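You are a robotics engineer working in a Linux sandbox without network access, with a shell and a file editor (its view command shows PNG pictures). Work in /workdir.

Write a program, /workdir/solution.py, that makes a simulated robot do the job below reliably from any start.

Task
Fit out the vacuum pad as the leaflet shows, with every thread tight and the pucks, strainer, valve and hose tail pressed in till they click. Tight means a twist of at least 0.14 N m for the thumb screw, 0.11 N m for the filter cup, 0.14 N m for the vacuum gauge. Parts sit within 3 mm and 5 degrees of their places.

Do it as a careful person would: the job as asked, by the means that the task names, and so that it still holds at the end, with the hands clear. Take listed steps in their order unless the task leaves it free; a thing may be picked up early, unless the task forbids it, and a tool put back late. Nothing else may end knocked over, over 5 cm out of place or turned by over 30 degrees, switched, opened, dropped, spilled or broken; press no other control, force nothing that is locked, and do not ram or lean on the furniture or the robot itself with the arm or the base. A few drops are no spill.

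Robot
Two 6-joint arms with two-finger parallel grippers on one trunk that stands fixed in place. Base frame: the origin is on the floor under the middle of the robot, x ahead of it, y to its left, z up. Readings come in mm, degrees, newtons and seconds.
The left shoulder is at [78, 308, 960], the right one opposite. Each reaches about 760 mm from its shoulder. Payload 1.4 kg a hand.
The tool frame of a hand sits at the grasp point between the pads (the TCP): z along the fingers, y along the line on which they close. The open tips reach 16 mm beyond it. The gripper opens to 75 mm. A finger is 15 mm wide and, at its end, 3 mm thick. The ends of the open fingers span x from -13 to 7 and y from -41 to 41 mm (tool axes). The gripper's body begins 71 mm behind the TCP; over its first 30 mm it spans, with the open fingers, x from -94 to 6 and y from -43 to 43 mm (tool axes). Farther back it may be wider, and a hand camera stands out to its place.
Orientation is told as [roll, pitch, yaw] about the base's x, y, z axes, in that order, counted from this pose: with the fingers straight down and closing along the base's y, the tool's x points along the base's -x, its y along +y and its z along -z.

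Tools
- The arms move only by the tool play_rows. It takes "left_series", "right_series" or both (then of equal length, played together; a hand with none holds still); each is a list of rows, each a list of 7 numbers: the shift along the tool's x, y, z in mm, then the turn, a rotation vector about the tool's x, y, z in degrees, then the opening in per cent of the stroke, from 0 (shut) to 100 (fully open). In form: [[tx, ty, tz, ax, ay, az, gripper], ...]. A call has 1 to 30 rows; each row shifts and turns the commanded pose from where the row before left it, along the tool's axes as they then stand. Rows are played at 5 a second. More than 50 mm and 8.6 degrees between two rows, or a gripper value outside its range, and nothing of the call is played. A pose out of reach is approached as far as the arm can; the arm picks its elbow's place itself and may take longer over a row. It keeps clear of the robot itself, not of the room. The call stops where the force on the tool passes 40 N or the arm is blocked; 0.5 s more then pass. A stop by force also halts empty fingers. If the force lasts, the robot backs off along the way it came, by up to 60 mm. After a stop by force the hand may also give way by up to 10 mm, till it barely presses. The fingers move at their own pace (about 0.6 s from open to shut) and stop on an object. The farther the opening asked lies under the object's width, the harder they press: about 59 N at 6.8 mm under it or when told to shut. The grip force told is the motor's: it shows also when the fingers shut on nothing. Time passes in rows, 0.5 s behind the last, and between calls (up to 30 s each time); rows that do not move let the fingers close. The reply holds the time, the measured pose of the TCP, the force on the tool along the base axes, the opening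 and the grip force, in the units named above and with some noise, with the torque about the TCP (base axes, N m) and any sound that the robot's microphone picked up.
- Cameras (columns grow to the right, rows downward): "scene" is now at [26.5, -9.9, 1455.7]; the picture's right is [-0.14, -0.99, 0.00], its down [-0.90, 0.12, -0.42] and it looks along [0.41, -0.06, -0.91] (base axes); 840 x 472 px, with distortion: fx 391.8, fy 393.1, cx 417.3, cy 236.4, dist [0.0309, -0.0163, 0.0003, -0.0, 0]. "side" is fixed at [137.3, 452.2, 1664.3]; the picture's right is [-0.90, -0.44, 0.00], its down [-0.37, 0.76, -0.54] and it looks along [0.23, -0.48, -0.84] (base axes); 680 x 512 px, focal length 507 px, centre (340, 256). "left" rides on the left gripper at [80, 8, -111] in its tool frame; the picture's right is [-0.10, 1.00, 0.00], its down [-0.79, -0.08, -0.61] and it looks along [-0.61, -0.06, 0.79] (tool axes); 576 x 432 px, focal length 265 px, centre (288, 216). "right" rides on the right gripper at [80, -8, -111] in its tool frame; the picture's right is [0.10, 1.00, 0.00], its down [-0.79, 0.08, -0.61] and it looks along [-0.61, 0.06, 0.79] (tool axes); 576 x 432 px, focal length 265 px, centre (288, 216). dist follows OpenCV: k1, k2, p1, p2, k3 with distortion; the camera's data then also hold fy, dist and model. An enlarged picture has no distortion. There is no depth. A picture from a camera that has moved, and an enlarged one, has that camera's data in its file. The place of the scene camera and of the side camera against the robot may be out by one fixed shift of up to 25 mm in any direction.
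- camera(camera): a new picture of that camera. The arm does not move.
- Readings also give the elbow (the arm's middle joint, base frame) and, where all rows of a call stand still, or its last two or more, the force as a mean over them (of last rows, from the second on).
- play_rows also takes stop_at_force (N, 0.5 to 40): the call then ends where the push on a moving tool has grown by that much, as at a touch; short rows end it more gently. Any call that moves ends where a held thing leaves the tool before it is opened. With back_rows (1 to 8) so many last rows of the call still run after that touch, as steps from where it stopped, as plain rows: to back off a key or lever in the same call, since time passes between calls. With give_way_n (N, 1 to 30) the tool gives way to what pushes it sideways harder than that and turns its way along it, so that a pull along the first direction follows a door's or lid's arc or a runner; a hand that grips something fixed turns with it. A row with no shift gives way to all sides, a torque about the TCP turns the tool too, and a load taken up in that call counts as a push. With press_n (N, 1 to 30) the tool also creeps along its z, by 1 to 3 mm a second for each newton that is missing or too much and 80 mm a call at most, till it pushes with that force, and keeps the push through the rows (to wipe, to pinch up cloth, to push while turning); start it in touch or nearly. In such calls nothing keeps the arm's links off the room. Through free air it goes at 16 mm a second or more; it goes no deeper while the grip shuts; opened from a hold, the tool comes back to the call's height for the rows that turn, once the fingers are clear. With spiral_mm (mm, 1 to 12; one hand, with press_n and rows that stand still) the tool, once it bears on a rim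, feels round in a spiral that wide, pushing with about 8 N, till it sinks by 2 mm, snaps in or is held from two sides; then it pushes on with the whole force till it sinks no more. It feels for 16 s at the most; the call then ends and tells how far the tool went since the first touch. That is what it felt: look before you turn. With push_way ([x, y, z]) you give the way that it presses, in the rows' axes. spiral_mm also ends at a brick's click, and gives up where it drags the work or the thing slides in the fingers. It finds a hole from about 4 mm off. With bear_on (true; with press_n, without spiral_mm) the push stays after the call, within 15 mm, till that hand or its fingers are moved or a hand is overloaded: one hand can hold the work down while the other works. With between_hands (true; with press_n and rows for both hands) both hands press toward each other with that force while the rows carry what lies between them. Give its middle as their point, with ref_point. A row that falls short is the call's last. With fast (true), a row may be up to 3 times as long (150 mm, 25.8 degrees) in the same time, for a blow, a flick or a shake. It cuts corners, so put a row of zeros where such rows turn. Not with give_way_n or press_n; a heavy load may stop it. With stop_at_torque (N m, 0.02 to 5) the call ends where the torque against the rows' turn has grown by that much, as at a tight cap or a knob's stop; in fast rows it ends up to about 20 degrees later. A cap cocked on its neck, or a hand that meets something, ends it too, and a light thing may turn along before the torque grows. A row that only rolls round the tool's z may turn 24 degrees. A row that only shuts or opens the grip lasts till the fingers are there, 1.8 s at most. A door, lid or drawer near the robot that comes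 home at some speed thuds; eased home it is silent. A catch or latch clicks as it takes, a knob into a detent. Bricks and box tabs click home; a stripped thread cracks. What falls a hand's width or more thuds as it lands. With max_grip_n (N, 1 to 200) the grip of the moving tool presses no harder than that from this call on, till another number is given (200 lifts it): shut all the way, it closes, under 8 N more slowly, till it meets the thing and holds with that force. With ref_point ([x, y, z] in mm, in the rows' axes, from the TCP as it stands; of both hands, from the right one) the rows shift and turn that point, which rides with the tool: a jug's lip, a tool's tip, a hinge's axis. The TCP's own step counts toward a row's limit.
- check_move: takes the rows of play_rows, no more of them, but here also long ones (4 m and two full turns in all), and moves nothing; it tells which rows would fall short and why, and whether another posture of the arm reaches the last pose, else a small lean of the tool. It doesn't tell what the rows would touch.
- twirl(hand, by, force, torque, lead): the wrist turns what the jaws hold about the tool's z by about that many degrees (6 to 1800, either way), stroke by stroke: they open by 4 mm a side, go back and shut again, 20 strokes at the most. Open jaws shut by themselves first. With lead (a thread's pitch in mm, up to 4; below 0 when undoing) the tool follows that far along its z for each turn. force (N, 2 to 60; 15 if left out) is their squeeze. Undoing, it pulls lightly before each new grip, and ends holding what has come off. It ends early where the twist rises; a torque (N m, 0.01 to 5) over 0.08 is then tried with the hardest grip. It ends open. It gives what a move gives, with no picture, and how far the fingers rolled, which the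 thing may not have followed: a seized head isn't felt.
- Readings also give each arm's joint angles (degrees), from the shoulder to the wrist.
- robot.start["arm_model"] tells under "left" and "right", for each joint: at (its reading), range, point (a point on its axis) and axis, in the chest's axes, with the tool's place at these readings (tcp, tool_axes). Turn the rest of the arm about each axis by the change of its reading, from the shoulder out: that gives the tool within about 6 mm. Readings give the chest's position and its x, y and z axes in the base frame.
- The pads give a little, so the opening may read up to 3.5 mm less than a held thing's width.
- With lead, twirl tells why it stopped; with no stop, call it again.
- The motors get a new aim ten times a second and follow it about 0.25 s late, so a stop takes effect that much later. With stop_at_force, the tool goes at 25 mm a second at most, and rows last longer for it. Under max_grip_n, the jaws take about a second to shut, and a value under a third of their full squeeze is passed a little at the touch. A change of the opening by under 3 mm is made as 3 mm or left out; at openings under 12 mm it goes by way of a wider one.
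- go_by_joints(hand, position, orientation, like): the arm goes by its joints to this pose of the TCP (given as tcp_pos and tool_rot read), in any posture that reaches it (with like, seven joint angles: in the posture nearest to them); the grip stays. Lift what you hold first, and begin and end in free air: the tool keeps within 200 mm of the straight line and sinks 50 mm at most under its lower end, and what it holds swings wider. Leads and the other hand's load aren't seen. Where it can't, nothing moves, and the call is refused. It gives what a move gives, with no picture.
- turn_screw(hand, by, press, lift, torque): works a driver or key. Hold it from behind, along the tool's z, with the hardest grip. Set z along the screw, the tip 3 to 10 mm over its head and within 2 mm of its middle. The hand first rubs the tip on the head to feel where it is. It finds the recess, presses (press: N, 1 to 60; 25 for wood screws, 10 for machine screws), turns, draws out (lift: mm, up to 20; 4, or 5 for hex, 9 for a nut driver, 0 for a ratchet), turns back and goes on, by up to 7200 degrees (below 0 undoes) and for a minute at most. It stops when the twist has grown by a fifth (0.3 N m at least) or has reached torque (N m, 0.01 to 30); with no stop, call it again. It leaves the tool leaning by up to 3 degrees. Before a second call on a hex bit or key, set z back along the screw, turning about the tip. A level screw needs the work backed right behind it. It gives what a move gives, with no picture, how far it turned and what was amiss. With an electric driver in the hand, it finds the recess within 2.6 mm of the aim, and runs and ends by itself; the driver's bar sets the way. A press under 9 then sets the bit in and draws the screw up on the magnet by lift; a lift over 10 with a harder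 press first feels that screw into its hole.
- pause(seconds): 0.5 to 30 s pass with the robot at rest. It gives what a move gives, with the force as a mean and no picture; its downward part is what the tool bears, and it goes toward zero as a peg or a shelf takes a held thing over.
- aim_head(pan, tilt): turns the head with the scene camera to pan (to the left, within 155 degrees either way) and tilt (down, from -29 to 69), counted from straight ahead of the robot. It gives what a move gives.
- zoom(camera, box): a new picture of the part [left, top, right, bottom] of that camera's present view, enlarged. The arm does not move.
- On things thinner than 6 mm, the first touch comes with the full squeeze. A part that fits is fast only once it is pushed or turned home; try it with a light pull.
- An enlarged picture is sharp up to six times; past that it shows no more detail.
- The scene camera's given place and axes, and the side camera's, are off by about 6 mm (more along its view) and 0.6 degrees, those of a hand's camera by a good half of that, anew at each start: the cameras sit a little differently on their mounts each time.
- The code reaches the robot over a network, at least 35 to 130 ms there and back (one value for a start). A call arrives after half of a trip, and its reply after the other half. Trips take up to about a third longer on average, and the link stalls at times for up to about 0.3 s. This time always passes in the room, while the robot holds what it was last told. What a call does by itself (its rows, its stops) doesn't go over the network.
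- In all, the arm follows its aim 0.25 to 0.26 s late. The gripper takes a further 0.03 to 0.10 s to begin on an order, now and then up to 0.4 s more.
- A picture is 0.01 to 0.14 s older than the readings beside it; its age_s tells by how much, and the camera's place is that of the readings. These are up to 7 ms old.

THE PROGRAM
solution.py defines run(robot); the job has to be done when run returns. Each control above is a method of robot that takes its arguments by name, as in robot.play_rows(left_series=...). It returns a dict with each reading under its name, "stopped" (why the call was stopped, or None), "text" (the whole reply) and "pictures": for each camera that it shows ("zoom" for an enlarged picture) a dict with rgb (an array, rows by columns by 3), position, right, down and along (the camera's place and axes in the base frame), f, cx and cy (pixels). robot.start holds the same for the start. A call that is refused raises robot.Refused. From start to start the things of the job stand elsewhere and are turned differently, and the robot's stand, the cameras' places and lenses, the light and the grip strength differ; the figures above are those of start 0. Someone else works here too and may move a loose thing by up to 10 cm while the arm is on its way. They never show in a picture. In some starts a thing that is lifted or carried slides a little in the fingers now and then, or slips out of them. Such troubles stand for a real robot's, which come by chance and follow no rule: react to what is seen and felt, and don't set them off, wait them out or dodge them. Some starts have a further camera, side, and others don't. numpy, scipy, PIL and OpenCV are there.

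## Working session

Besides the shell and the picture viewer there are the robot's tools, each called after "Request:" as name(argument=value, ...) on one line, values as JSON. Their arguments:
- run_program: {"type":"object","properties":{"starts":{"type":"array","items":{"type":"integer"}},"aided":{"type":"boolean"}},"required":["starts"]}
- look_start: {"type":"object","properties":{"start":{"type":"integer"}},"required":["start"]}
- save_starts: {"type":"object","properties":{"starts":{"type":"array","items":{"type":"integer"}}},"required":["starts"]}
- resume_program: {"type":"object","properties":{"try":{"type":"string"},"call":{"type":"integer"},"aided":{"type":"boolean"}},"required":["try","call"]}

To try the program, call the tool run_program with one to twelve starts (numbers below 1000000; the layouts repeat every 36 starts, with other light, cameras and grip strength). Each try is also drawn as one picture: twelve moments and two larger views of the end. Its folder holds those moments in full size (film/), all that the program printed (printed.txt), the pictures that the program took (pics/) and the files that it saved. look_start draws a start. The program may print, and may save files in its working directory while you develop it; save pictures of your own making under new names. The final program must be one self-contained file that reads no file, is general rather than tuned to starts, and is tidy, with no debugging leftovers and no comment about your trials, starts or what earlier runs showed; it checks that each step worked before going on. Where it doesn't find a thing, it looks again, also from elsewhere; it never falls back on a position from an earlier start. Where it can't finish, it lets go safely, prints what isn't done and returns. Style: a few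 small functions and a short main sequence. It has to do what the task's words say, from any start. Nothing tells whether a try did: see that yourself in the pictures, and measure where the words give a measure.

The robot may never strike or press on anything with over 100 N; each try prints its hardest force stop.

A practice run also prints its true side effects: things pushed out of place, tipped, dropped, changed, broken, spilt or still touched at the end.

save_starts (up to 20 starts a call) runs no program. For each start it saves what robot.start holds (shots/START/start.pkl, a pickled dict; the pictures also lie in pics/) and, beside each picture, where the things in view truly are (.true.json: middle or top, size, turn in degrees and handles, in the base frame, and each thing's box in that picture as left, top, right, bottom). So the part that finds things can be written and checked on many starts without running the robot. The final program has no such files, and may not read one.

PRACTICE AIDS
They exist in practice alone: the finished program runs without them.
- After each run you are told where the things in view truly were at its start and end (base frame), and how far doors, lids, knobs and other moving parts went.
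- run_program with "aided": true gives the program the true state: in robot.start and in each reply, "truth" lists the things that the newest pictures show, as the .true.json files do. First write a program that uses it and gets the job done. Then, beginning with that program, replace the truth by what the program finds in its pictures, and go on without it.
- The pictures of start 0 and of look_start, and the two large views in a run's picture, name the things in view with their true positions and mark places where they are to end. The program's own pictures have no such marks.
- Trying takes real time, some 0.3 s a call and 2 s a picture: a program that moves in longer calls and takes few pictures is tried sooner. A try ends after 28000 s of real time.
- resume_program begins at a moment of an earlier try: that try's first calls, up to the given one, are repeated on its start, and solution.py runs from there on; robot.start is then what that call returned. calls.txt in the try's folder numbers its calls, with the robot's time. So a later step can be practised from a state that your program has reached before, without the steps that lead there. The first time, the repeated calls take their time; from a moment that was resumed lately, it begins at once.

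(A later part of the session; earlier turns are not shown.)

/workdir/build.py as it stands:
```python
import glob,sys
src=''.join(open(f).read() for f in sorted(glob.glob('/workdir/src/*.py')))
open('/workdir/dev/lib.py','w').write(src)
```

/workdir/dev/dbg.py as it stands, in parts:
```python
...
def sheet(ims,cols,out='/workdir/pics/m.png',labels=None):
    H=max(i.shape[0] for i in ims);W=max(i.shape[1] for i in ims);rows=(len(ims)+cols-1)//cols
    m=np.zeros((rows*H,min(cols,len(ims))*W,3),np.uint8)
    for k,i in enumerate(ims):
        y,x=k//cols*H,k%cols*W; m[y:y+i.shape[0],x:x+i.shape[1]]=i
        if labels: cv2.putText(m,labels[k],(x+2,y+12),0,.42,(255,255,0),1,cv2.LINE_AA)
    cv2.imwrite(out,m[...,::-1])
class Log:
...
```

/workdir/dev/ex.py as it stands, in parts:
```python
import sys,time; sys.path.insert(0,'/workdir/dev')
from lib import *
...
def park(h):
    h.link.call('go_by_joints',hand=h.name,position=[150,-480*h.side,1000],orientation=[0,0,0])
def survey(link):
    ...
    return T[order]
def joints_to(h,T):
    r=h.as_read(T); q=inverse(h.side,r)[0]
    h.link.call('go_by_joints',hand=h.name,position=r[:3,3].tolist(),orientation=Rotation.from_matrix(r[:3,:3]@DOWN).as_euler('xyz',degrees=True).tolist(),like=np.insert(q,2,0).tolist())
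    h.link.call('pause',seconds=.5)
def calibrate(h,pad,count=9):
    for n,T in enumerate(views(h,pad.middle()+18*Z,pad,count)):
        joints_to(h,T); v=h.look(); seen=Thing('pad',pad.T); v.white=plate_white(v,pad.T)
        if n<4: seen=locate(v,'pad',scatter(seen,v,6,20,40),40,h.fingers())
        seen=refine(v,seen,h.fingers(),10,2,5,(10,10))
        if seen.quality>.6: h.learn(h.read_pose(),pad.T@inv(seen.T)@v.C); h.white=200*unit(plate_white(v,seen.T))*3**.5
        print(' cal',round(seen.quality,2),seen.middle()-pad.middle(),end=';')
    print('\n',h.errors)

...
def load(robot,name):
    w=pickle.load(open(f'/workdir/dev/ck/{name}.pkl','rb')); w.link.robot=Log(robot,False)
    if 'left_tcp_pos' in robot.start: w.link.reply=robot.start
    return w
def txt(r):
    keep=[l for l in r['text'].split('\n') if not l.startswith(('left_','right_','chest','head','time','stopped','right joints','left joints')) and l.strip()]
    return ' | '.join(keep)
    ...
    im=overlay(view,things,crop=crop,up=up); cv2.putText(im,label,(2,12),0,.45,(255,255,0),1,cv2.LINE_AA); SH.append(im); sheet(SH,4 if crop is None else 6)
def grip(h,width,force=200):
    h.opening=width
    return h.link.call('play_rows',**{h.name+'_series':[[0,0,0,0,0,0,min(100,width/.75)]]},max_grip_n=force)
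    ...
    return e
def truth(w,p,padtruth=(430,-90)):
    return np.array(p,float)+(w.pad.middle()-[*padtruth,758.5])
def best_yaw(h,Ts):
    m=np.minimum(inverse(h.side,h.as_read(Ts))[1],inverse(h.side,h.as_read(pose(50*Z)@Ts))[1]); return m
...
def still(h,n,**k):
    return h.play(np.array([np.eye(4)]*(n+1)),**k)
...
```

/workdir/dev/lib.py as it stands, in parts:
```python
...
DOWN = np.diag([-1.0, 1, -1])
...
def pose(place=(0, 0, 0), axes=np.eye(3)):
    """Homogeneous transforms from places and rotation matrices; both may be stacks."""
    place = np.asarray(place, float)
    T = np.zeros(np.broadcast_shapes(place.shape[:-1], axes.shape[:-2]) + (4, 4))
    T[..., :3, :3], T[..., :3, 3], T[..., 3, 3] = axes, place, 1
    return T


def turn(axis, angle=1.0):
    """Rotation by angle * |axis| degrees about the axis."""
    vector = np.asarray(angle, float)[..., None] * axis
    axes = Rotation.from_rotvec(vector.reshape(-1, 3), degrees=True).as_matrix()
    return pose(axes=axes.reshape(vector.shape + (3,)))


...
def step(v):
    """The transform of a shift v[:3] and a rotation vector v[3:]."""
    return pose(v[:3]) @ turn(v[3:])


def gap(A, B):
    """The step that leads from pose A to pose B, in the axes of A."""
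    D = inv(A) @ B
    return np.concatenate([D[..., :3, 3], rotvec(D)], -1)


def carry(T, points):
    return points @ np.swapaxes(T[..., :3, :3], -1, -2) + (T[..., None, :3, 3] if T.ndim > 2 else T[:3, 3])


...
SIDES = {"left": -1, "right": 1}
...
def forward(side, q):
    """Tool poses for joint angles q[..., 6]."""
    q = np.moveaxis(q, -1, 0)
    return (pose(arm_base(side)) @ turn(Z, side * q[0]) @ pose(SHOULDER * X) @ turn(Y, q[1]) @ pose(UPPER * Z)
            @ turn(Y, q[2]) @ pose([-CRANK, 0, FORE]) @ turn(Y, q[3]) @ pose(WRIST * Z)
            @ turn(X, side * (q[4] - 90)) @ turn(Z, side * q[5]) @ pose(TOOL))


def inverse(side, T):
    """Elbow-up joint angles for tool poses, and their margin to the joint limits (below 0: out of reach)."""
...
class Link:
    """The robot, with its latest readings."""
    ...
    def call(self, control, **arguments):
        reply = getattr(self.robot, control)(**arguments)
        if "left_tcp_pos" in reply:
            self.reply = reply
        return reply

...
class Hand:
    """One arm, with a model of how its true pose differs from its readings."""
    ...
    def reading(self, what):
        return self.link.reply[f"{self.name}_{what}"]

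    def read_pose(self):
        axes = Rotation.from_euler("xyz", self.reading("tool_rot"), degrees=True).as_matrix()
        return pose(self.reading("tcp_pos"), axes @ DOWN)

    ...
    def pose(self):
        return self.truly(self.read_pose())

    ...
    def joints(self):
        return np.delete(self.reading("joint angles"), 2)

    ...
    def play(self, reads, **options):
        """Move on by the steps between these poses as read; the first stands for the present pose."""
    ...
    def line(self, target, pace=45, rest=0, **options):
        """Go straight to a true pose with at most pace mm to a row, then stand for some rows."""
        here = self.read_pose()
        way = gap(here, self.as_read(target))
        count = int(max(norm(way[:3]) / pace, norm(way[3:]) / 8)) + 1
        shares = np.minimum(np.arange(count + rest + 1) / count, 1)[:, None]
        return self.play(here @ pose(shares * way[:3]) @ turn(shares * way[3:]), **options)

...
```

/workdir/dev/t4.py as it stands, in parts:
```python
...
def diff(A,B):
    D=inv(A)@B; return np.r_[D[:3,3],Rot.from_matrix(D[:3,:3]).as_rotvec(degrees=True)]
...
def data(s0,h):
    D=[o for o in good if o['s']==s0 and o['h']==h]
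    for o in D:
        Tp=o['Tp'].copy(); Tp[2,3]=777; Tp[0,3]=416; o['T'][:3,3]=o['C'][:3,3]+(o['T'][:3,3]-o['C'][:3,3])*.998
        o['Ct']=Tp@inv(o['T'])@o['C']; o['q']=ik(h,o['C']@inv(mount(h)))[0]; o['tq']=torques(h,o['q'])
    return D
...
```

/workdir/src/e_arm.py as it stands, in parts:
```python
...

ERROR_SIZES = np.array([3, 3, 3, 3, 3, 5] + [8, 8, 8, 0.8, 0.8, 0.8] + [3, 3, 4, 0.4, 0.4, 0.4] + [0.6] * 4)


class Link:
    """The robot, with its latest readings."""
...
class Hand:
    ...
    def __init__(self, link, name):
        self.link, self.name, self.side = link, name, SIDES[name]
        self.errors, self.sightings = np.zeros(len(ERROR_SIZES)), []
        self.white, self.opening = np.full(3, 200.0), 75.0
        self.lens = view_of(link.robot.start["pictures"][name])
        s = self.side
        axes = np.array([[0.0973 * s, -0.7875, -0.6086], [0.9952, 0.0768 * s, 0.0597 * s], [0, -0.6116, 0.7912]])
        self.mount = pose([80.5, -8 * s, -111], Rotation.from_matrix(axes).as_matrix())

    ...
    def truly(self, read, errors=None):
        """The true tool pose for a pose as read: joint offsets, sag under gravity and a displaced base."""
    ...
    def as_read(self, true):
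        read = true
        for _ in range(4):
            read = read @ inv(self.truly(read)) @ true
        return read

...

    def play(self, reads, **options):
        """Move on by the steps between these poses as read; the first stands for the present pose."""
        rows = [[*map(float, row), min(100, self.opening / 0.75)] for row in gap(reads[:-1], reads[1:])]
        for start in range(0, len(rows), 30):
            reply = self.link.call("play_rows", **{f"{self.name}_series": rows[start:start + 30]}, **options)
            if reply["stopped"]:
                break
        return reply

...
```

View /workdir/pics/m.png

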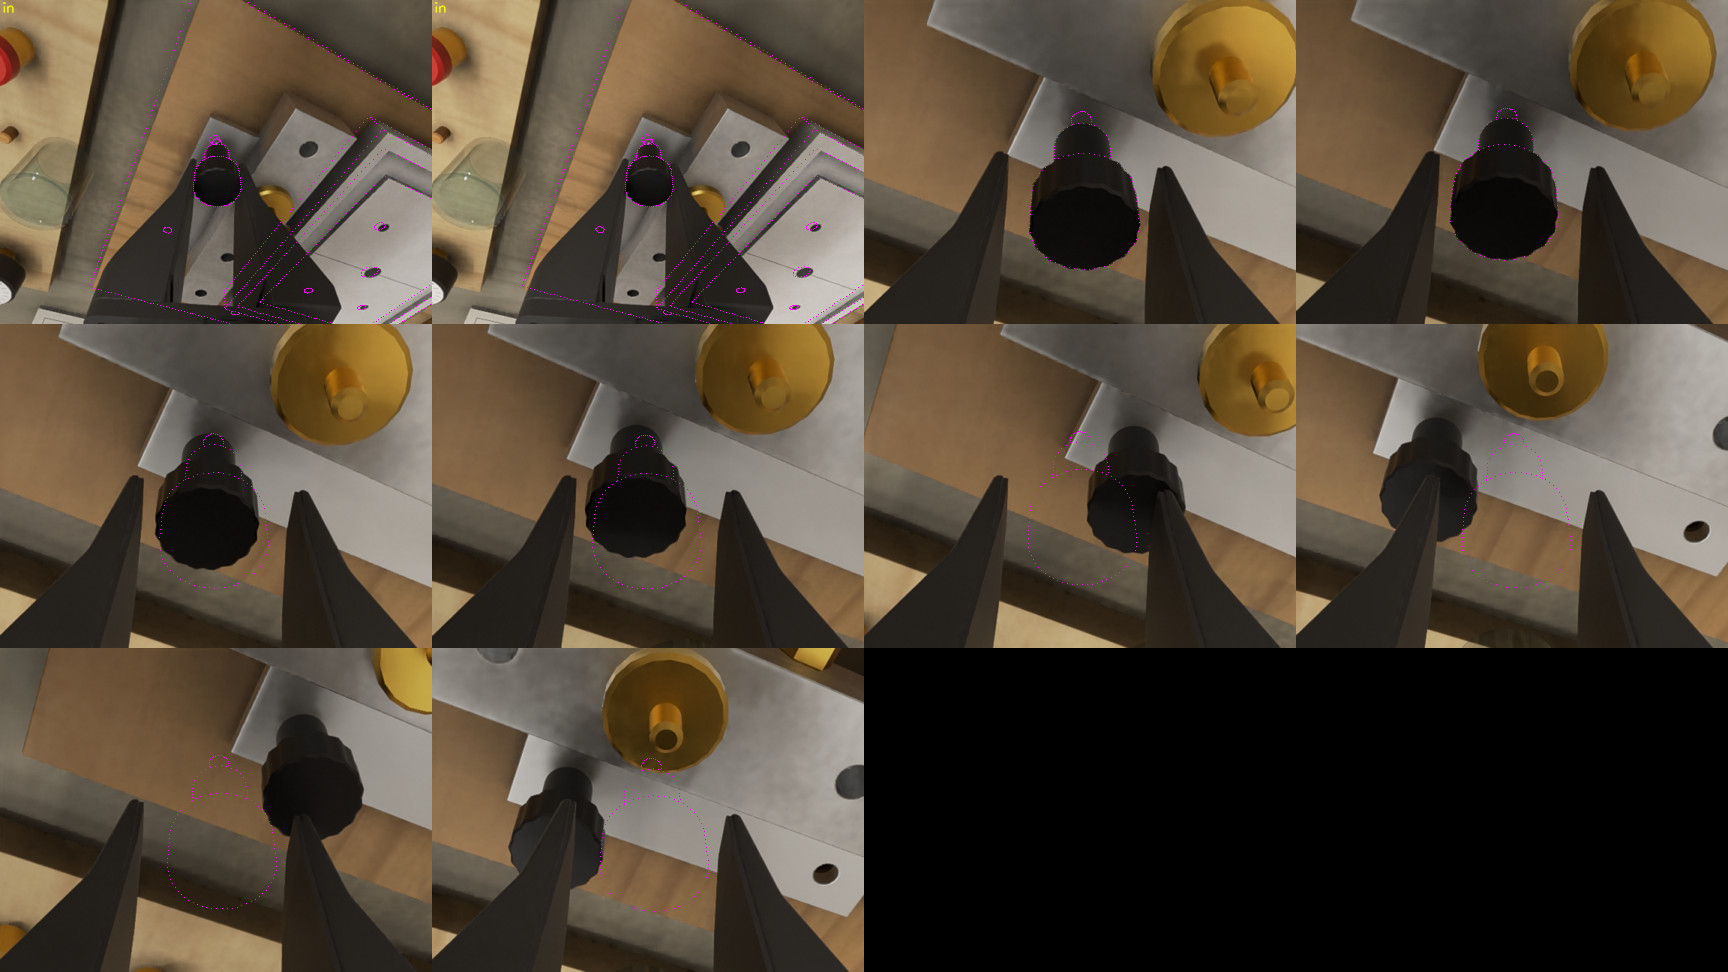

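```bash
cd /workdir; cat > solution.py <<'E'
import sys; sys.path.insert(0,'/workdir/dev')
from ex import *
def run(robot):
    w=load(robot,'s8') if robot.start['time']>1 else None
    link=w.link if w else Link(Log(robot,False)); data=[]; rng=np.random.default_rng(1)
    for name in ('right','left'):
        h=Hand(link,name)
        if not w: park(Hand(link,'left' if name=='right' else 'right'))
        for base in range(4):
            while 1:
                A=pose([rng.uniform(300,560),-h.side*rng.uniform(0,350),900])@turn(rng.uniform(-25,25,3)*[1,1,0])@turn(Z,rng.uniform(-100,100))@pose(axes=DOWN)
                if inverse(h.side,A)[1]>20: break
            joints_to(h,A); aim=A; data.append((name,'joints',A[None],h.read_pose(),h.joints(),h.reading('ft_force')))
            for k in range(12):
                for _ in range(100):
                    d=rng.normal(size=6)*[1,1,1,.1,.1,.3]*rng.choice([3,10,25]); B=aim@step(d)
                    if norm(B[:3,3]-A[:3,3])<50 and inverse(h.side,B)[1]>8 and B[2,3]>870: break
                n=int(max(norm(d[:3])/20,norm(d[3:])/8))+1; s=np.linspace(0,1,n+1)[:,None]; P=aim@pose(s*d[:3])@turn(s*d[3:])
                h.play(np.concatenate([P,P[-1:]])); aim=B; data.append((name,'line',P,h.read_pose(),h.joints(),h.reading('ft_force')))
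            r=still(h,1,press_n=1); data.append((name,'press',aim[None],h.read_pose(),h.joints(),r['text']))
            link.call('pause',seconds=2); data.append((name,'pause',aim[None],h.read_pose(),h.joints(),''))
            aim=h.read_pose()
            for d in ([15,15,-15],[-30,-30,30],[15,15,-15]):
                B=aim@pose(d); P=np.array([aim,B,B]); h.play(P); aim=B; data.append((name,'after',P,h.read_pose(),h.joints(),''))
    pickle.dump(data,open('fr.pkl','wb'))
E
cat > dev/v4.py <<'E'
import sys; sys.path.insert(0,'/workdir/dev')
from ex import *
import matplotlib; matplotlib.use('Agg'); import matplotlib.pyplot as plt
f,ax=plt.subplots(2,6,figsize=(17,6))
for r,name in enumerate(SIDES):
    D=[d for d in pickle.load(open(sys.argv[1],'rb')) if d[0]==name]; s=SIDES[name]; prev=None
    for n,kind,P,T,q,F in D:
        qa=inverse(s,P[-1])[0]; qr=inverse(s,T)[0]
        if prev is not None:
            for j in range(6): ax[r,j].plot(np.clip(qr[j]-prev[j],-6,6),qa[j]-qr[j],'.',color=dict(joints='g',line='b',press='w',pause='y',after='r')[kind]); ax[r,j].set_ylim(-1.6,1.6); ax[r,j].grid(True)
        if kind in('press','pause'): print(kind,gap(P[-1],T),qr-prev,F[-200:] if kind=='press' and r==0 else '')
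        prev=qr
plt.tight_layout(); plt.savefig('pics/m.png',dpi=90)
E
python3 -c "import matplotlib; print(matplotlib.__version__)"
```

```text
Traceback (most recent call last):
  File "<string>", line 1, in <module>
    import matplotlib; print(matplotlib.__version__)
    ^^^^^^^^^^^^^^^^^
ModuleNotFoundError: No module named 'matplotlib'
```

Request:
resume_program(try="014_start8", call=67)

```text
start 8: the program crashed; ended at 66 s after 0 calls; force stops 0; side effects: none; picture: runs/018_start8/film.png
truly, at the start (base frame, mm): vacuum pad middle [430.0, -90.0, 758.0], turned -90.0 degrees; long seal strip middle [429.0, 278.0, 764.0], turned -91.0 degrees; long seal strip middle [460.0, 236.0, 764.0], turned -90.0 degrees; short seal strip middle [460.0, 192.0, 764.0], turned -90.0 degrees; short seal strip middle [460.0, 148.0, 764.0], turned -90.0 degrees; wooden fence middle [460.0, 100.0, 770.0], turned 0.0 degrees; manifold block middle [509.0, -434.0, 778.0], turned -122.0 degrees; filter cartridge middle [382.0, -326.0, 770.0], turned -160.0 degrees; thumb screw middle [320.0, -400.0, 767.0], turned -90.0 degrees; thumb screw middle [320.0, -455.0, 767.0], turned -90.0 degrees; bronze strainer middle [320.0, -345.0, 758.0], turned -90.0 degrees; support puck middle [351.0, 319.0, 748.0], turned -167.0 degrees; support puck middle [398.0, 368.0, 748.0], turned -178.0 degrees; support puck middle [276.0, 77.0, 750.0], turned 90.0 degrees; support puck middle [253.0, 189.0, 748.0], turned 16.0 degrees; filter cup middle [428.0, -261.0, 778.0], turned 77.0 degrees
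truly, at the end (base frame, mm): vacuum pad middle [430.0, -90.0, 758.0], turned -90.0 degrees; long seal strip middle [429.0, 278.0, 764.0], turned -91.0 degrees; long seal strip middle [460.0, 236.0, 764.0], turned -90.0 degrees; short seal strip middle [460.0, 192.0, 764.0], turned -90.0 degrees; short seal strip middle [460.0, 148.0, 764.0], turned -90.0 degrees; wooden fence middle [460.0, 100.0, 770.0], turned 0.0 degrees; manifold block middle [509.0, -434.0, 778.0], turned -122.0 degrees; filter cartridge middle [382.0, -326.0, 770.0], turned -160.0 degrees; thumb screw middle [320.0, -400.0, 767.0], turned -90.0 degrees; thumb screw middle [320.0, -455.0, 767.0], turned -90.0 degrees; bronze strainer middle [320.0, -345.0, 758.0], turned -90.0 degrees; support puck middle [351.0, 319.0, 748.0], turned -167.0 degrees; support puck middle [398.0, 368.0, 748.0], turned -178.0 degrees; support puck middle [276.0, 77.0, 750.0], turned 90.0 degrees; support puck middle [253.0, 189.0, 748.0], turned 16.0 degrees; filter cup middle [428.0, -261.0, 778.0], turned 77.0 degrees
Traceback (most recent call last):
  File "solution.py", line 7, in run
    h=Hand(link,name)
  File "/workdir/dev/lib.py", line 597, in __init__
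    self.lens = view_of(link.robot.start["pictures"][name])
                        ~~~~~~~~~~~~~~~~~~~~~~~~~~~~^^^^^^
KeyError: 'right'
```

```bash
cd /workdir; cat > dev/v4.py <<'E'
import sys; sys.path.insert(0,'/workdir/dev')
from ex import *
ims=[]
for fn in sys.argv[1:]:
  for r,name in enumerate(SIDES):
    D=[d for d in pickle.load(open(fn,'rb')) if d[0]==name]; s=SIDES[name]; prev=None
    row=[np.full((240,260,3),255,np.uint8) for j in range(6)]
    for im in row:
        for y in (-1,0,1): cv2.line(im,(0,120-75*y),(259,120-75*y),(200,200,200))
        cv2.line(im,(130,0),(130,240),(200,200,200)); cv2.line(im,(0,0),(0,240),(0,0,0))
    for n,kind,P,T,q,F in D:
        qa=inverse(s,P[-1])[0]; qr=inverse(s,T)[0]
        if prev is not None and kind not in('press','pause'):
            for j in range(6): cv2.circle(row[j],(int(130+20*np.clip(qr[j]-prev[j],-6,6)),int(120-75*(qa[j]-qr[j]))),2,dict(joints=(0,160,0),line=(0,0,255),after=(255,0,0))[kind],-1)
        if kind in('press','pause') and r==0: print(kind,gap(P[-1],T),qr-prev,txt({'text':F}))
        prev=qr
    ims+=row
sheet(ims,6)
E
```

```text
(no output)
```

Request:
run_program(starts=[8,3])

```text
start 8: the program crashed; ended at 21 s after 19 calls; force stops 0; side effects: none; picture: runs/019_start8/film.png
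truly, at the start (base frame, mm): vacuum pad middle [430.0, -90.0, 758.0], turned -90.0 degrees; long seal strip middle [429.0, 278.0, 764.0], turned -91.0 degrees; long seal strip middle [460.0, 236.0, 764.0], turned -90.0 degrees; short seal strip middle [460.0, 192.0, 764.0], turned -90.0 degrees; short seal strip middle [460.0, 148.0, 764.0], turned -90.0 degrees; wooden fence middle [460.0, 100.0, 770.0], turned 0.0 degrees; manifold block middle [509.0, -434.0, 778.0], turned -122.0 degrees; filter cartridge middle [382.0, -326.0, 770.0], turned -160.0 degrees; thumb screw middle [320.0, -400.0, 767.0], turned -90.0 degrees; thumb screw middle [320.0, -455.0, 767.0], turned -90.0 degrees; bronze strainer middle [320.0, -345.0, 758.0], turned -90.0 degrees; support puck middle [351.0, 319.0, 748.0], turned -167.0 degrees; support puck middle [398.0, 368.0, 748.0], turned -178.0 degrees; support puck middle [276.0, 77.0, 750.0], turned 90.0 degrees; support puck middle [253.0, 189.0, 748.0], turned 16.0 degrees; filter cup middle [428.0, -261.0, 778.0], turned 77.0 degrees
truly, at the end (base frame, mm): vacuum pad middle [430.0, -90.0, 758.0], turned -90.0 degrees; long seal strip middle [429.0, 278.0, 764.0], turned -91.0 degrees; long seal strip middle [460.0, 236.0, 764.0], turned -90.0 degrees; short seal strip middle [460.0, 192.0, 764.0], turned -90.0 degrees; short seal strip middle [460.0, 148.0, 764.0], turned -90.0 degrees; wooden fence middle [460.0, 100.0, 770.0], turned 0.0 degrees; manifold block middle [509.0, -434.0, 778.0], turned -122.0 degrees; filter cartridge middle [382.0, -326.0, 770.0], turned -160.0 degrees; thumb screw middle [320.0, -400.0, 767.0], turned -90.0 degrees; thumb screw middle [320.0, -455.0, 767.0], turned -90.0 degrees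; bronze strainer middle [320.0, -345.0, 758.0], turned -90.0 degrees; support puck middle [351.0, 319.0, 748.0], turned -167.0 degrees; support puck middle [398.0, 368.0, 748.0], turned -178.0 degrees; support puck middle [276.0, 77.0, 750.0], turned 90.0 degrees; support puck middle [253.0, 189.0, 748.0], turned 16.0 degrees; filter cup middle [428.0, -261.0, 778.0], turned 77.0 degrees
refused play_rows row 1 steps farther than a row can; nothing moved
Traceback (most recent call last):
  File "solution.py", line 24, in run
    B=aim@pose(d); P=np.array([aim,B,B]); h.play(P); aim=B; data.append((name,'after',P,h.read_pose(),h.joints(),''))
                                          ~~~~~~^^^
  File "/workdir/dev/lib.py", line 667, in play
    reply = self.link.call("play_rows", **{f"{self.name}_series": rows[start:start + 30]}, **options)
  File "/workdir/dev/lib.py", line 578, in call
    reply = getattr(self.robot, control)(**arguments)
  File "/workdir/dev/dbg.py", line 27, in f
    try: r=getattr(s.r,n)(**k)
           ~~~~~~~~~~~~~~^^^^^
Refused: row 1 steps farther than a row can; nothing moved

start 3: the program crashed; ended at 20 s after 19 calls; force stops 0; side effects: none; picture: runs/019_start3/film.png
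truly, at the start (base frame, mm): vacuum pad middle [530.0, -40.0, 758.0], turned -90.0 degrees; long seal strip middle [525.0, 346.0, 764.0], turned 77.0 degrees; long seal strip middle [560.0, 286.0, 764.0], turned -90.0 degrees; short seal strip middle [407.0, 143.0, 764.0], turned -114.0 degrees; short seal strip middle [560.0, 198.0, 764.0], turned -90.0 degrees; wooden fence middle [560.0, 150.0, 770.0], turned 0.0 degrees; manifold block middle [628.0, -371.0, 778.0], turned 178.0 degrees; filter cartridge middle [410.0, -192.0, 749.0], turned 0.0 degrees; thumb screw middle [420.0, -350.0, 767.0], turned -90.0 degrees; thumb screw middle [483.0, -472.0, 748.0], turned -58.0 degrees; bronze strainer middle [420.0, -295.0, 758.0], turned -90.0 degrees; support puck middle [348.0, 323.0, 748.0], turned -120.0 degrees; support puck middle [444.0, 398.0, 748.0], turned 166.0 degrees; support puck middle [420.0, 215.0, 757.0], turned -90.0 degrees; support puck middle [378.0, 260.0, 748.0], turned -24.0 degrees; filter cup middle [538.0, -213.0, 778.0], turned 31.0 degrees
truly, at the end (base frame, mm): vacuum pad middle [530.0, -40.0, 758.0], turned -90.0 degrees; long seal strip middle [525.0, 346.0, 764.0], turned 77.0 degrees; long seal strip middle [560.0, 286.0, 764.0], turned -90.0 degrees; short seal strip middle [407.0, 143.0, 764.0], turned -114.0 degrees; short seal strip middle [560.0, 198.0, 764.0], turned -90.0 degrees; wooden fence middle [560.0, 150.0, 770.0], turned 0.0 degrees; manifold block middle [628.0, -371.0, 778.0], turned 178.0 degrees; filter cartridge middle [410.0, -192.0, 749.0], turned 0.0 degrees; thumb screw middle [420.0, -350.0, 767.0], turned -90.0 degrees; thumb screw middle [483.0, -472.0, 748.0], turned -58.0 degrees; bronze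 strainer middle [420.0, -295.0, 758.0], turned -90.0 degrees; support puck middle [348.0, 323.0, 748.0], turned -120.0 degrees; support puck middle [444.0, 398.0, 748.0], turned 166.0 degrees; support puck middle [420.0, 215.0, 757.0], turned -90.0 degrees; support puck middle [378.0, 260.0, 748.0], turned -24.0 degrees; filter cup middle [538.0, -213.0, 778.0], turned 31.0 degrees
refused play_rows row 1 steps farther than a row can; nothing moved
Traceback (most recent call last):
  File "solution.py", line 24, in run
    B=aim@pose(d); P=np.array([aim,B,B]); h.play(P); aim=B; data.append((name,'after',P,h.read_pose(),h.joints(),''))
                                          ~~~~~~^^^
  File "/workdir/dev/lib.py", line 667, in play
    reply = self.link.call("play_rows", **{f"{self.name}_series": rows[start:start + 30]}, **options)
  File "/workdir/dev/lib.py", line 578, in call
    reply = getattr(self.robot, control)(**arguments)
  File "/workdir/dev/dbg.py", line 27, in f
    try: r=getattr(s.r,n)(**k)
           ~~~~~~~~~~~~~~^^^^^
Refused: row 1 steps farther than a row can; nothing moved
```

```bash
cd /workdir; OMP_NUM_THREADS=1 python3 dev/v4.py runs/019_start8/fr.pkl runs/019_start3/fr.pkl
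```

```text
Traceback (most recent call last):
  File "/workdir/dev/v4.py", line 6, in <module>
    D=[d for d in pickle.load(open(fn,'rb')) if d[0]==name]; s=SIDES[name]; prev=None
                              ~~~~^^^^^^^^^
FileNotFoundError: [Errno 2] No such file or directory: 'runs/019_start8/fr.pkl'
```

View /workdir/pics/m.png

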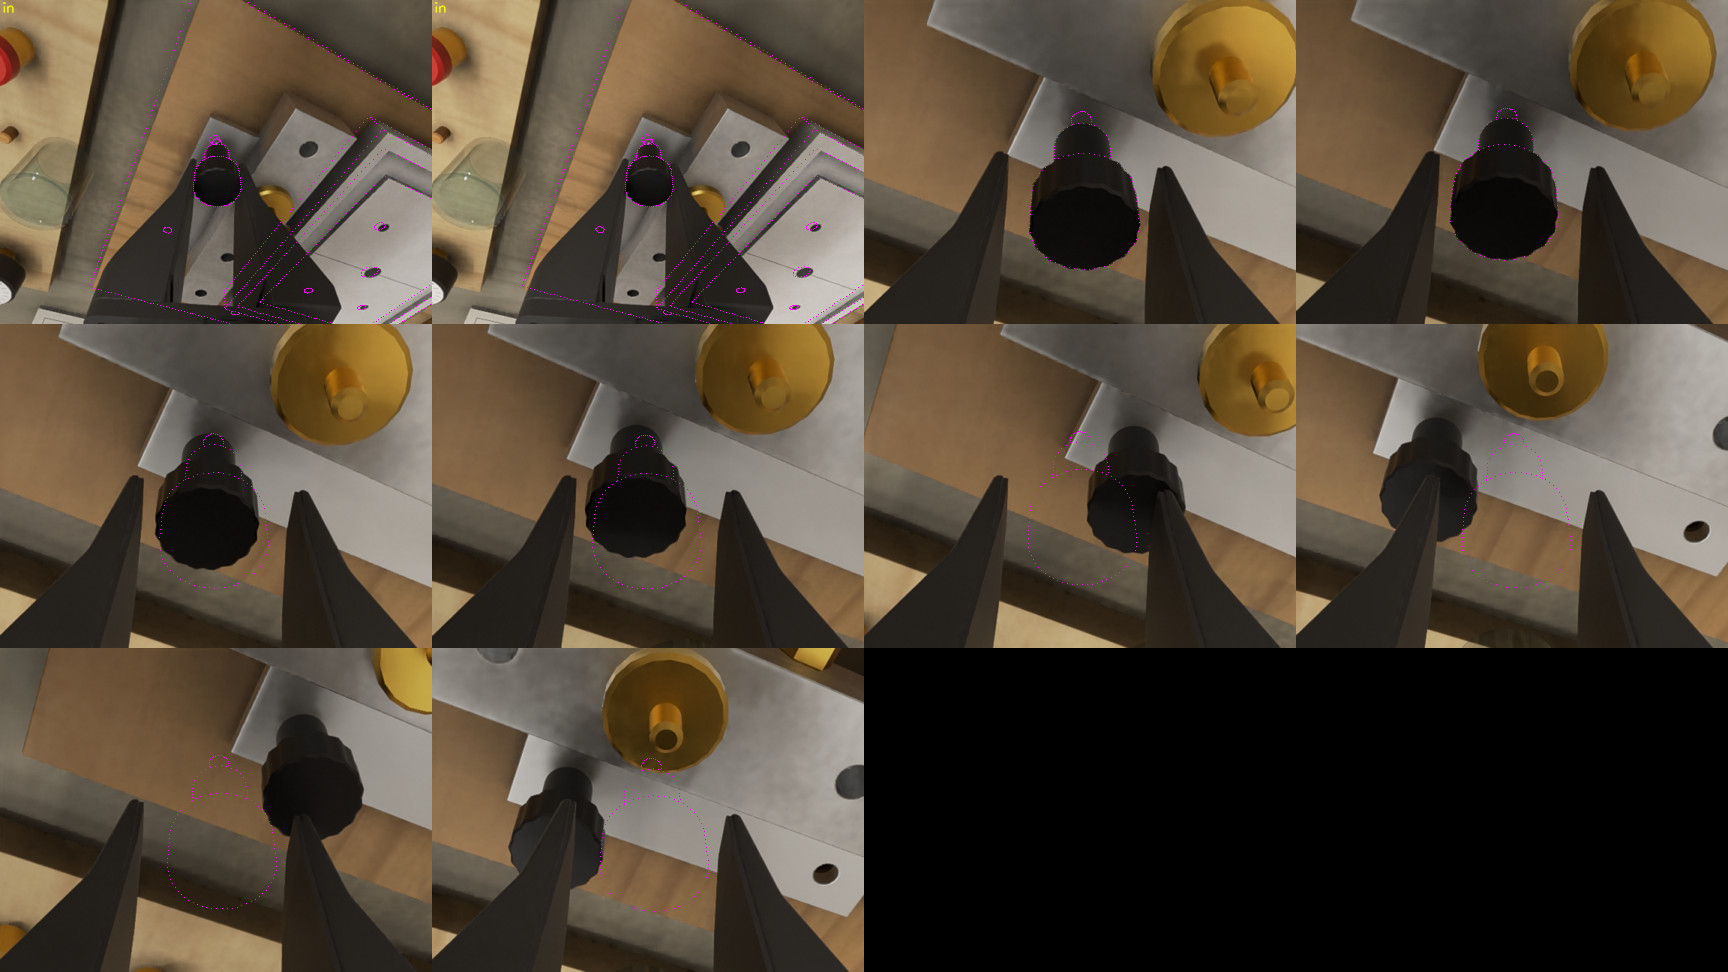

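```bash
cd /workdir; sed -i 's/for d in (\[15,15,-15\],\[-30,-30,30\],\[15,15,-15\])/for d in ([13,13,-13],[-26,-26,26],[13,13,-13])/' solution.py; cat >> dev/ex.py <<'E'
def safe(f):
    def run(robot):
        import traceback
        try: f(robot)
        except Exception as e: print('ERR',repr(e),[(os.path.basename(x.filename),x.lineno,x.name) for x in traceback.extract_tb(e.__traceback__)[1:6]])
    return run
E
sed -i 's/^def run(robot):/@safe\ndef run(robot):/' solution.py
```

```text
(no output)
```

Request:
run_program(starts=[8,3])

```text
start 8: the program ran to its end; ended at 172 s after 154 calls; force stops 0; side effects: none; picture: runs/020_start8/film.png
truly, at the start (base frame, mm): vacuum pad middle [430.0, -90.0, 758.0], turned -90.0 degrees; long seal strip middle [429.0, 278.0, 764.0], turned -91.0 degrees; long seal strip middle [460.0, 236.0, 764.0], turned -90.0 degrees; short seal strip middle [460.0, 192.0, 764.0], turned -90.0 degrees; short seal strip middle [460.0, 148.0, 764.0], turned -90.0 degrees; wooden fence middle [460.0, 100.0, 770.0], turned 0.0 degrees; manifold block middle [509.0, -434.0, 778.0], turned -122.0 degrees; filter cartridge middle [382.0, -326.0, 770.0], turned -160.0 degrees; thumb screw middle [320.0, -400.0, 767.0], turned -90.0 degrees; thumb screw middle [320.0, -455.0, 767.0], turned -90.0 degrees; bronze strainer middle [320.0, -345.0, 758.0], turned -90.0 degrees; support puck middle [351.0, 319.0, 748.0], turned -167.0 degrees; support puck middle [398.0, 368.0, 748.0], turned -178.0 degrees; support puck middle [276.0, 77.0, 750.0], turned 90.0 degrees; support puck middle [253.0, 189.0, 748.0], turned 16.0 degrees; filter cup middle [428.0, -261.0, 778.0], turned 77.0 degrees
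truly, at the end (base frame, mm): vacuum pad middle [430.0, -90.0, 758.0], turned -90.0 degrees; long seal strip middle [429.0, 278.0, 764.0], turned -91.0 degrees; long seal strip middle [460.0, 236.0, 764.0], turned -90.0 degrees; short seal strip middle [460.0, 192.0, 764.0], turned -90.0 degrees; short seal strip middle [460.0, 148.0, 764.0], turned -90.0 degrees; wooden fence middle [460.0, 100.0, 770.0], turned 0.0 degrees; manifold block middle [509.0, -434.0, 778.0], turned -122.0 degrees; filter cartridge middle [382.0, -326.0, 770.0], turned -160.0 degrees; thumb screw middle [320.0, -400.0, 767.0], turned -90.0 degrees; thumb screw middle [320.0, -455.0, 767.0], turned -90.0 degrees; bronze strainer middle [320.0, -345.0, 758.0], turned -90.0 degrees; support puck middle [351.0, 319.0, 748.0], turned -167.0 degrees; support puck middle [398.0, 368.0, 748.0], turned -178.0 degrees; support puck middle [276.0, 77.0, 750.0], turned 90.0 degrees; support puck middle [253.0, 189.0, 748.0], turned 16.0 degrees; filter cup middle [428.0, -261.0, 778.0], turned 77.0 degrees

start 3: the program ran to its end; ended at 170 s after 154 calls; force stops 0; side effects: none; picture: runs/020_start3/film.png
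truly, at the start (base frame, mm): vacuum pad middle [530.0, -40.0, 758.0], turned -90.0 degrees; long seal strip middle [525.0, 346.0, 764.0], turned 77.0 degrees; long seal strip middle [560.0, 286.0, 764.0], turned -90.0 degrees; short seal strip middle [407.0, 143.0, 764.0], turned -114.0 degrees; short seal strip middle [560.0, 198.0, 764.0], turned -90.0 degrees; wooden fence middle [560.0, 150.0, 770.0], turned 0.0 degrees; manifold block middle [628.0, -371.0, 778.0], turned 178.0 degrees; filter cartridge middle [410.0, -192.0, 749.0], turned 0.0 degrees; thumb screw middle [420.0, -350.0, 767.0], turned -90.0 degrees; thumb screw middle [483.0, -472.0, 748.0], turned -58.0 degrees; bronze strainer middle [420.0, -295.0, 758.0], turned -90.0 degrees; support puck middle [348.0, 323.0, 748.0], turned -120.0 degrees; support puck middle [444.0, 398.0, 748.0], turned 166.0 degrees; support puck middle [420.0, 215.0, 757.0], turned -90.0 degrees; support puck middle [378.0, 260.0, 748.0], turned -24.0 degrees; filter cup middle [538.0, -213.0, 778.0], turned 31.0 degrees
truly, at the end (base frame, mm): vacuum pad middle [530.0, -40.0, 758.0], turned -90.0 degrees; long seal strip middle [525.0, 346.0, 764.0], turned 77.0 degrees; long seal strip middle [560.0, 286.0, 764.0], turned -90.0 degrees; short seal strip middle [407.0, 143.0, 764.0], turned -114.0 degrees; short seal strip middle [560.0, 198.0, 764.0], turned -90.0 degrees; wooden fence middle [560.0, 150.0, 770.0], turned 0.0 degrees; manifold block middle [628.0, -371.0, 778.0], turned 178.0 degrees; filter cartridge middle [410.0, -192.0, 749.0], turned 0.0 degrees; thumb screw middle [420.0, -350.0, 767.0], turned -90.0 degrees; thumb screw middle [483.0, -472.0, 748.0], turned -58.0 degrees; bronze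 strainer middle [420.0, -295.0, 758.0], turned -90.0 degrees; support puck middle [348.0, 323.0, 748.0], turned -120.0 degrees; support puck middle [444.0, 398.0, 748.0], turned 166.0 degrees; support puck middle [420.0, 215.0, 757.0], turned -90.0 degrees; support puck middle [378.0, 260.0, 748.0], turned -24.0 degrees; filter cup middle [538.0, -213.0, 778.0], turned 31.0 degrees
```

```bash
cd /workdir; OMP_NUM_THREADS=1 python3 dev/v4.py runs/020_start8/fr.pkl runs/020_start3/fr.pkl
```

```text
press [-0.89  2.2  -3.1  -0.22 -0.27  0.33] [ 0.02  0.2  -0.02  0.04  0.04 -0.04] 
pause [-0.91  2.1  -3.12 -0.22 -0.27  0.33] [ 0.01 -0.02  0.02 -0.01  0.    0.01] 
press [-2.71 -0.22 -1.16  0.35 -0.6   0.19] [-0.03  0.01 -0.02 -0.   -0.   -0.03] 
pause [-2.79 -0.12 -1.1   0.35 -0.6   0.19] [-0.01  0.02 -0.03  0.01 -0.   -0.02] 
press [-0.92  1.17  0.41 -0.83 -0.48  0.32] [-0.    0.03 -0.03  0.   -0.   -0.01] 
pause [-0.93  1.3   0.37 -0.83 -0.48  0.32] [-0.01  0.   -0.03  0.02 -0.   -0.02] 
press [ 1.25  0.01 -0.67  0.28 -0.45 -0.23] [-0.05  0.03 -0.07  0.05 -0.1  -0.03] 
pause [ 1.18 -0.06 -0.71  0.18 -0.45 -0.23] [ 0.04 -0.01  0.05 -0.06  0.1   0.03] 
press [-0.89  2.25 -3.84 -0.12 -0.56  0.25] [-0.01  0.14  0.03  0.03 -0.06 -0.04] 
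pause [-0.89  2.13 -3.76 -0.02 -0.56  0.25] [-0.01  0.06 -0.08  0.12 -0.03 -0.02] 
press [-0.55 -2.19 -3.07  0.48 -0.49  0.45] [-0.01  0.2  -0.11  0.15  0.02  0.1 ] 
pause [-0.72 -2.07 -2.99  0.48 -0.49  0.45] [-0.02  0.04 -0.07  0.02 -0.   -0.02] 
press [ 1.18  0.66 -1.36 -0.84 -0.34  0.5 ] [-0.02  0.1   0.01  0.02 -0.04 -0.01] 
pause [ 1.17  0.79 -1.41 -0.83 -0.3   0.41] [-0.02  0.05 -0.08  0.07  0.02  0.09] 
press [ 0.98  0.14 -1.18  0.38 -0.52  0.08] [-0.    0.1  -0.04  0.03  0.03 -0.01] 
pause [ 0.77  0.24 -1.24  0.38 -0.52  0.08] [ 0.    0.05 -0.1   0.06  0.    0.  ] 
```

View /workdir/pics/m.png

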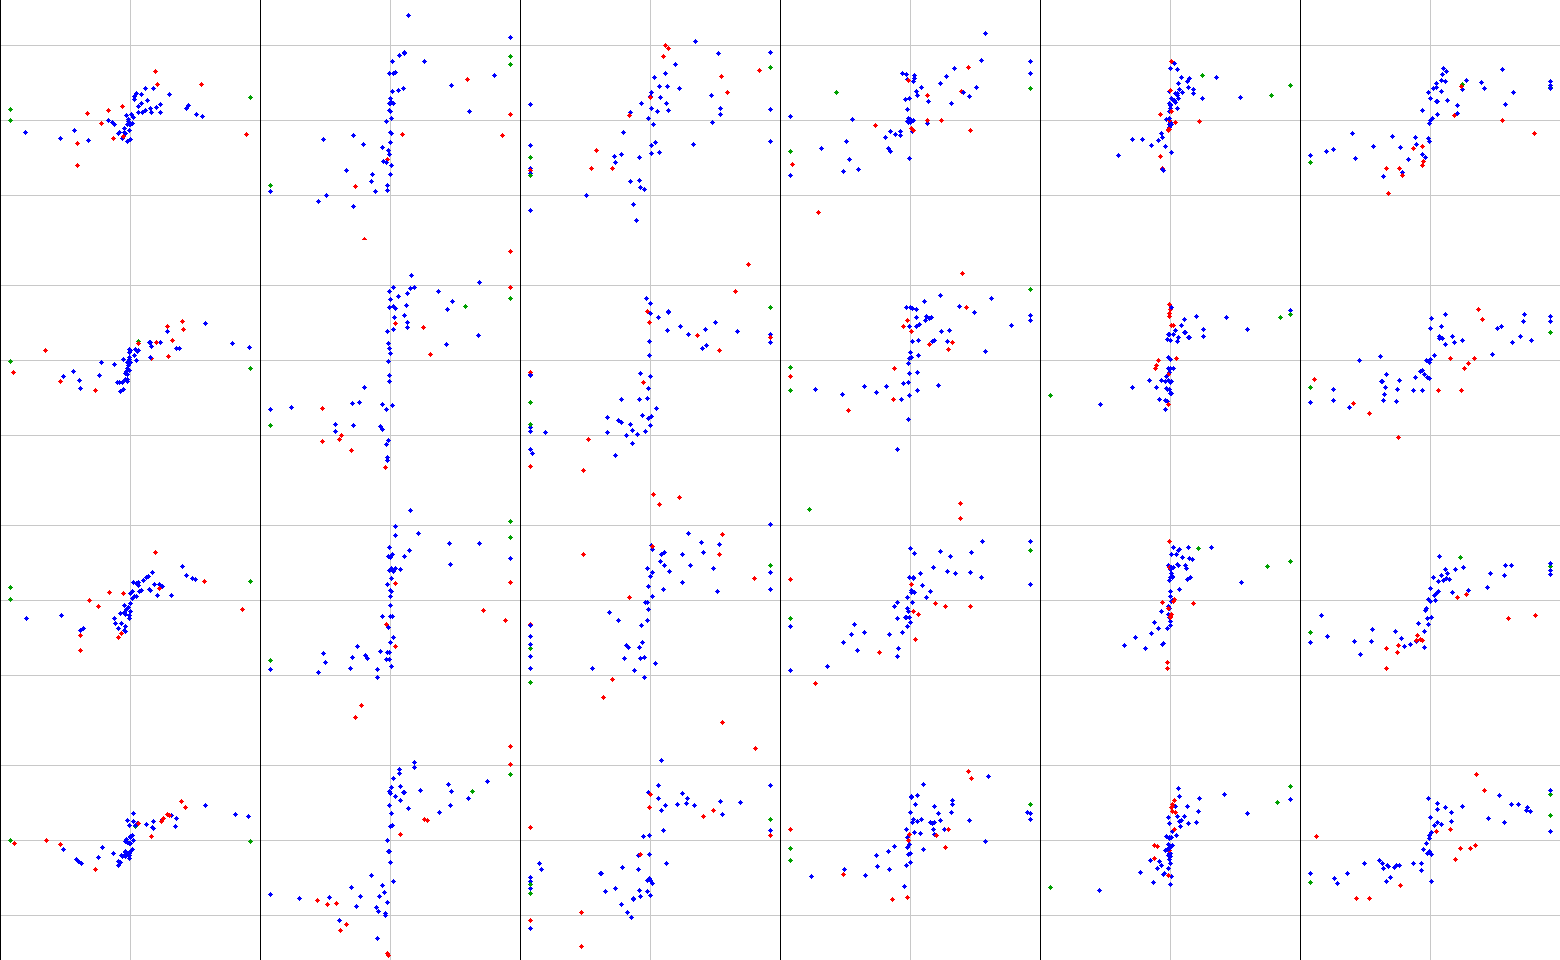

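```bash
cd /workdir; python3 - <<'E'
s=open('src/e_arm.py').read()
a=s.index('    def play(self, reads')
s=s[:a]+'''    def go(self, target):
        """Go to a true pose by the joints."""
        self.aim = self.as_read(target)
        angles = Rotation.from_matrix(self.aim[:3, :3] @ DOWN).as_euler("xyz", degrees=True)
        self.link.call("go_by_joints", hand=self.name, position=self.aim[:3, 3].tolist(), orientation=angles.tolist(),
                       like=np.insert(inverse(self.side, self.aim)[0], 2, 0).tolist())

    def play(self, aims, **options):
        """Command these poses (as read) one after the other, splitting steps that are too long for a row."""
        path = [self.aim]
        for aim in aims:
            here = path[-1]
            way = gap(here, aim)
            count = int(max(norm(way[:3]) / 49, norm(way[3:]) / 8.5)) + 1
            path += [here @ step(way * (k + 1) / count) for k in range(count)]
        path = np.array(path)
        rows = [[*map(float, row), min(100, self.opening / 0.75)] for row in gap(path[:-1], path[1:])]
        for start in range(0, len(rows), 30):
            reply = self.link.call("play_rows", **{f"{self.name}_series": rows[start:start + 30]}, **options)
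            self.aim = self.read_pose() if reply["stopped"] else path[-1]
            if reply["stopped"]:
                break
        return reply

    def follow(self, poses, push=(0, 0, 0), rest=1, **options):
        """Run through true poses, leading each joint by its friction and by what it gives under the push (N)."""
        reads = self.as_read(poses)
        q = inverse(self.side, reads)[0]
        motion = np.diff(np.vstack([self.joints(), q]), axis=0)
        for k in range(1, len(q)):
            motion[k] += 0.6 * motion[k - 1]
        tips = forward(self.side, q[:, None] + np.vstack([np.zeros(6), np.eye(6) * 0.01]))[..., :3, 3]
        levers = (tips[:, 1:] - tips[:, :1]) / np.radians(0.01) / 1000
        lead = FRICTION * np.clip(motion / 0.25, -1, 1)
        lead += np.degrees((levers * (push + self.load * Z)[..., None, :]).sum(-1) / STIFFNESS)
        aims = forward(self.side, q + lead) @ inv(forward(self.side, q)) @ reads
        return self.play(np.concatenate([aims] + [aims[-1:]] * rest), **options)

    def line(self, target, pace=30, **options):
        """Go straight to a true pose with at most pace mm to a row."""
        here = self.pose()
        way = gap(here, target)
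        count = int(max(norm(way[:3]) / pace, norm(way[3:]) / 7.5)) + 1
        shares = np.arange(1, count + 1)[:, None] / count
        return self.follow(here @ pose(shares * way[:3]) @ turn(shares * way[3:]), **options)

    def settle(self, target, tolerance=1.0):
        """Go to a true pose and work off what the joints' friction leaves."""
        self.line(target, 12)
        for _ in range(3):
            left = gap(self.read_pose(), self.as_read(target))
            if norm(left[:3]) < tolerance:
                break
            self.play([self.aim @ step(0.8 * left)] * 2)

    def grip(self, opening, force=200):
        self.opening = opening
        return self.play([self.aim], max_grip_n=force)
'''
s=s.replace("self.white, self.opening = np.full(3, 200.0), 75.0","self.white, self.opening, self.load, self.aim = np.full(3, 200.0), 75.0, 0.0, self.read_pose()")
s=s.replace("+ [0.6] * 4)\n","+ [0.6] * 4)\nFRICTION = np.array([0.2, 0.7, 0.6, 0.42, 0.4, 0.42])  # degrees by which each joint trails its command\nSTIFFNESS = np.array([80, 80, 80, 10, 10, 10])  # N m per radian\n")
open('src/e_arm.py','w').write(s)
s=open('dev/ex.py').read()
a=s.index('def joints_to'); b=s.index('def calibrate')
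s=s[:a]+"def joints_to(h,T): h.go(T); h.play([h.aim])\n"+s[b:]
s=s.replace("    h.link.call('go_by_joints',hand=h.name,position=[150,-480*h.side,1000],orientation=[0,0,0])","    h.go(h.truly(pose([150,-480*h.side,1000],DOWN)))")
a=s.index('def grip('); b=s.index('def truth')
s=s[:a]+"def grip(h,width,force=200): return h.grip(width,force)\ndef settle(h,T,n=0): h.settle(T); return gap(h.pose(),T)\n"+s[b:]
s=s.replace("    if 'left_tcp_pos' in robot.start: w.link.reply=robot.start\n","    if 'left_tcp_pos' in robot.start: w.link.reply=robot.start\n    for h in w.H.values():\n        if not hasattr(h,'aim'): h.aim=h.read_pose(); h.load=0\n")
open('dev/ex.py','w').write(s)
E
python3 build.py; cat > solution.py <<'E'
import sys; sys.path.insert(0,'/workdir/dev')
from ex import *
@safe
def run(robot):
    w=load(robot,'s8'); h=w.H['right']; data=[]; rng=np.random.default_rng(0); errs=[]
    for k in range(6):
        while 1:
            T=pose(carry(w.pad.T,np.array([20.,0,0])))@turn(rng.uniform(-30,30,3)*[1,1,0])@turn(Z,rng.uniform(-180,180))@pose(axes=DOWN)@pose([0,0,-16])
            if best_yaw(h,T)>10: break
        h.opening=0; h.go(pose(90*Z)@T); h.grip(0)
        for z in (40,12):
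            h.line(pose(z*Z)@T,15); errs.append(T[:3,:3]@gap(h.pose(),pose(z*Z)@T)[:3])
        h.settle(pose(z*Z)@T); print(errs[-2:],T[:3,:3]@gap(h.pose(),pose(z*Z)@T)[:3])
        h.line(T,4); P=h.pose()
        for f in (4,10,20):
            h.follow(P[None],-f*Z,rest=4); h.play([h.aim]*3)
            data.append((h.aim,h.read_pose(),h.reading('ft_force'),h.reading('ft_torque'))); print(f,h.reading('ft_force'),h.pose()[:3,3]-P[:3,3],gap(P,h.pose())[3:])
        h.line(pose(90*Z)@T)
    A=[];B=[]
    for aim,rd,F,M in data:
        q=inverse(1,rd)[0]; T=forward(1,q); D=gap(T,forward(1,q+np.eye(6)*.01))/np.radians(.01)
        A.append(np.radians(inverse(1,aim)[0]-q)); B.append(-(D[:,:3]@T[:3,:3].T@F/1000+np.radians(D[:,3:])@T[:3,:3].T@M))
    A=np.array(A);B=np.array(B)
    for j in range(6): c=np.polyfit(A[:,j],B[:,j],1); print(j,c,np.std(B[:,j]-np.polyval(c,A[:,j])),np.ptp(B[:,j]))
E
```

```text
(no output)
```

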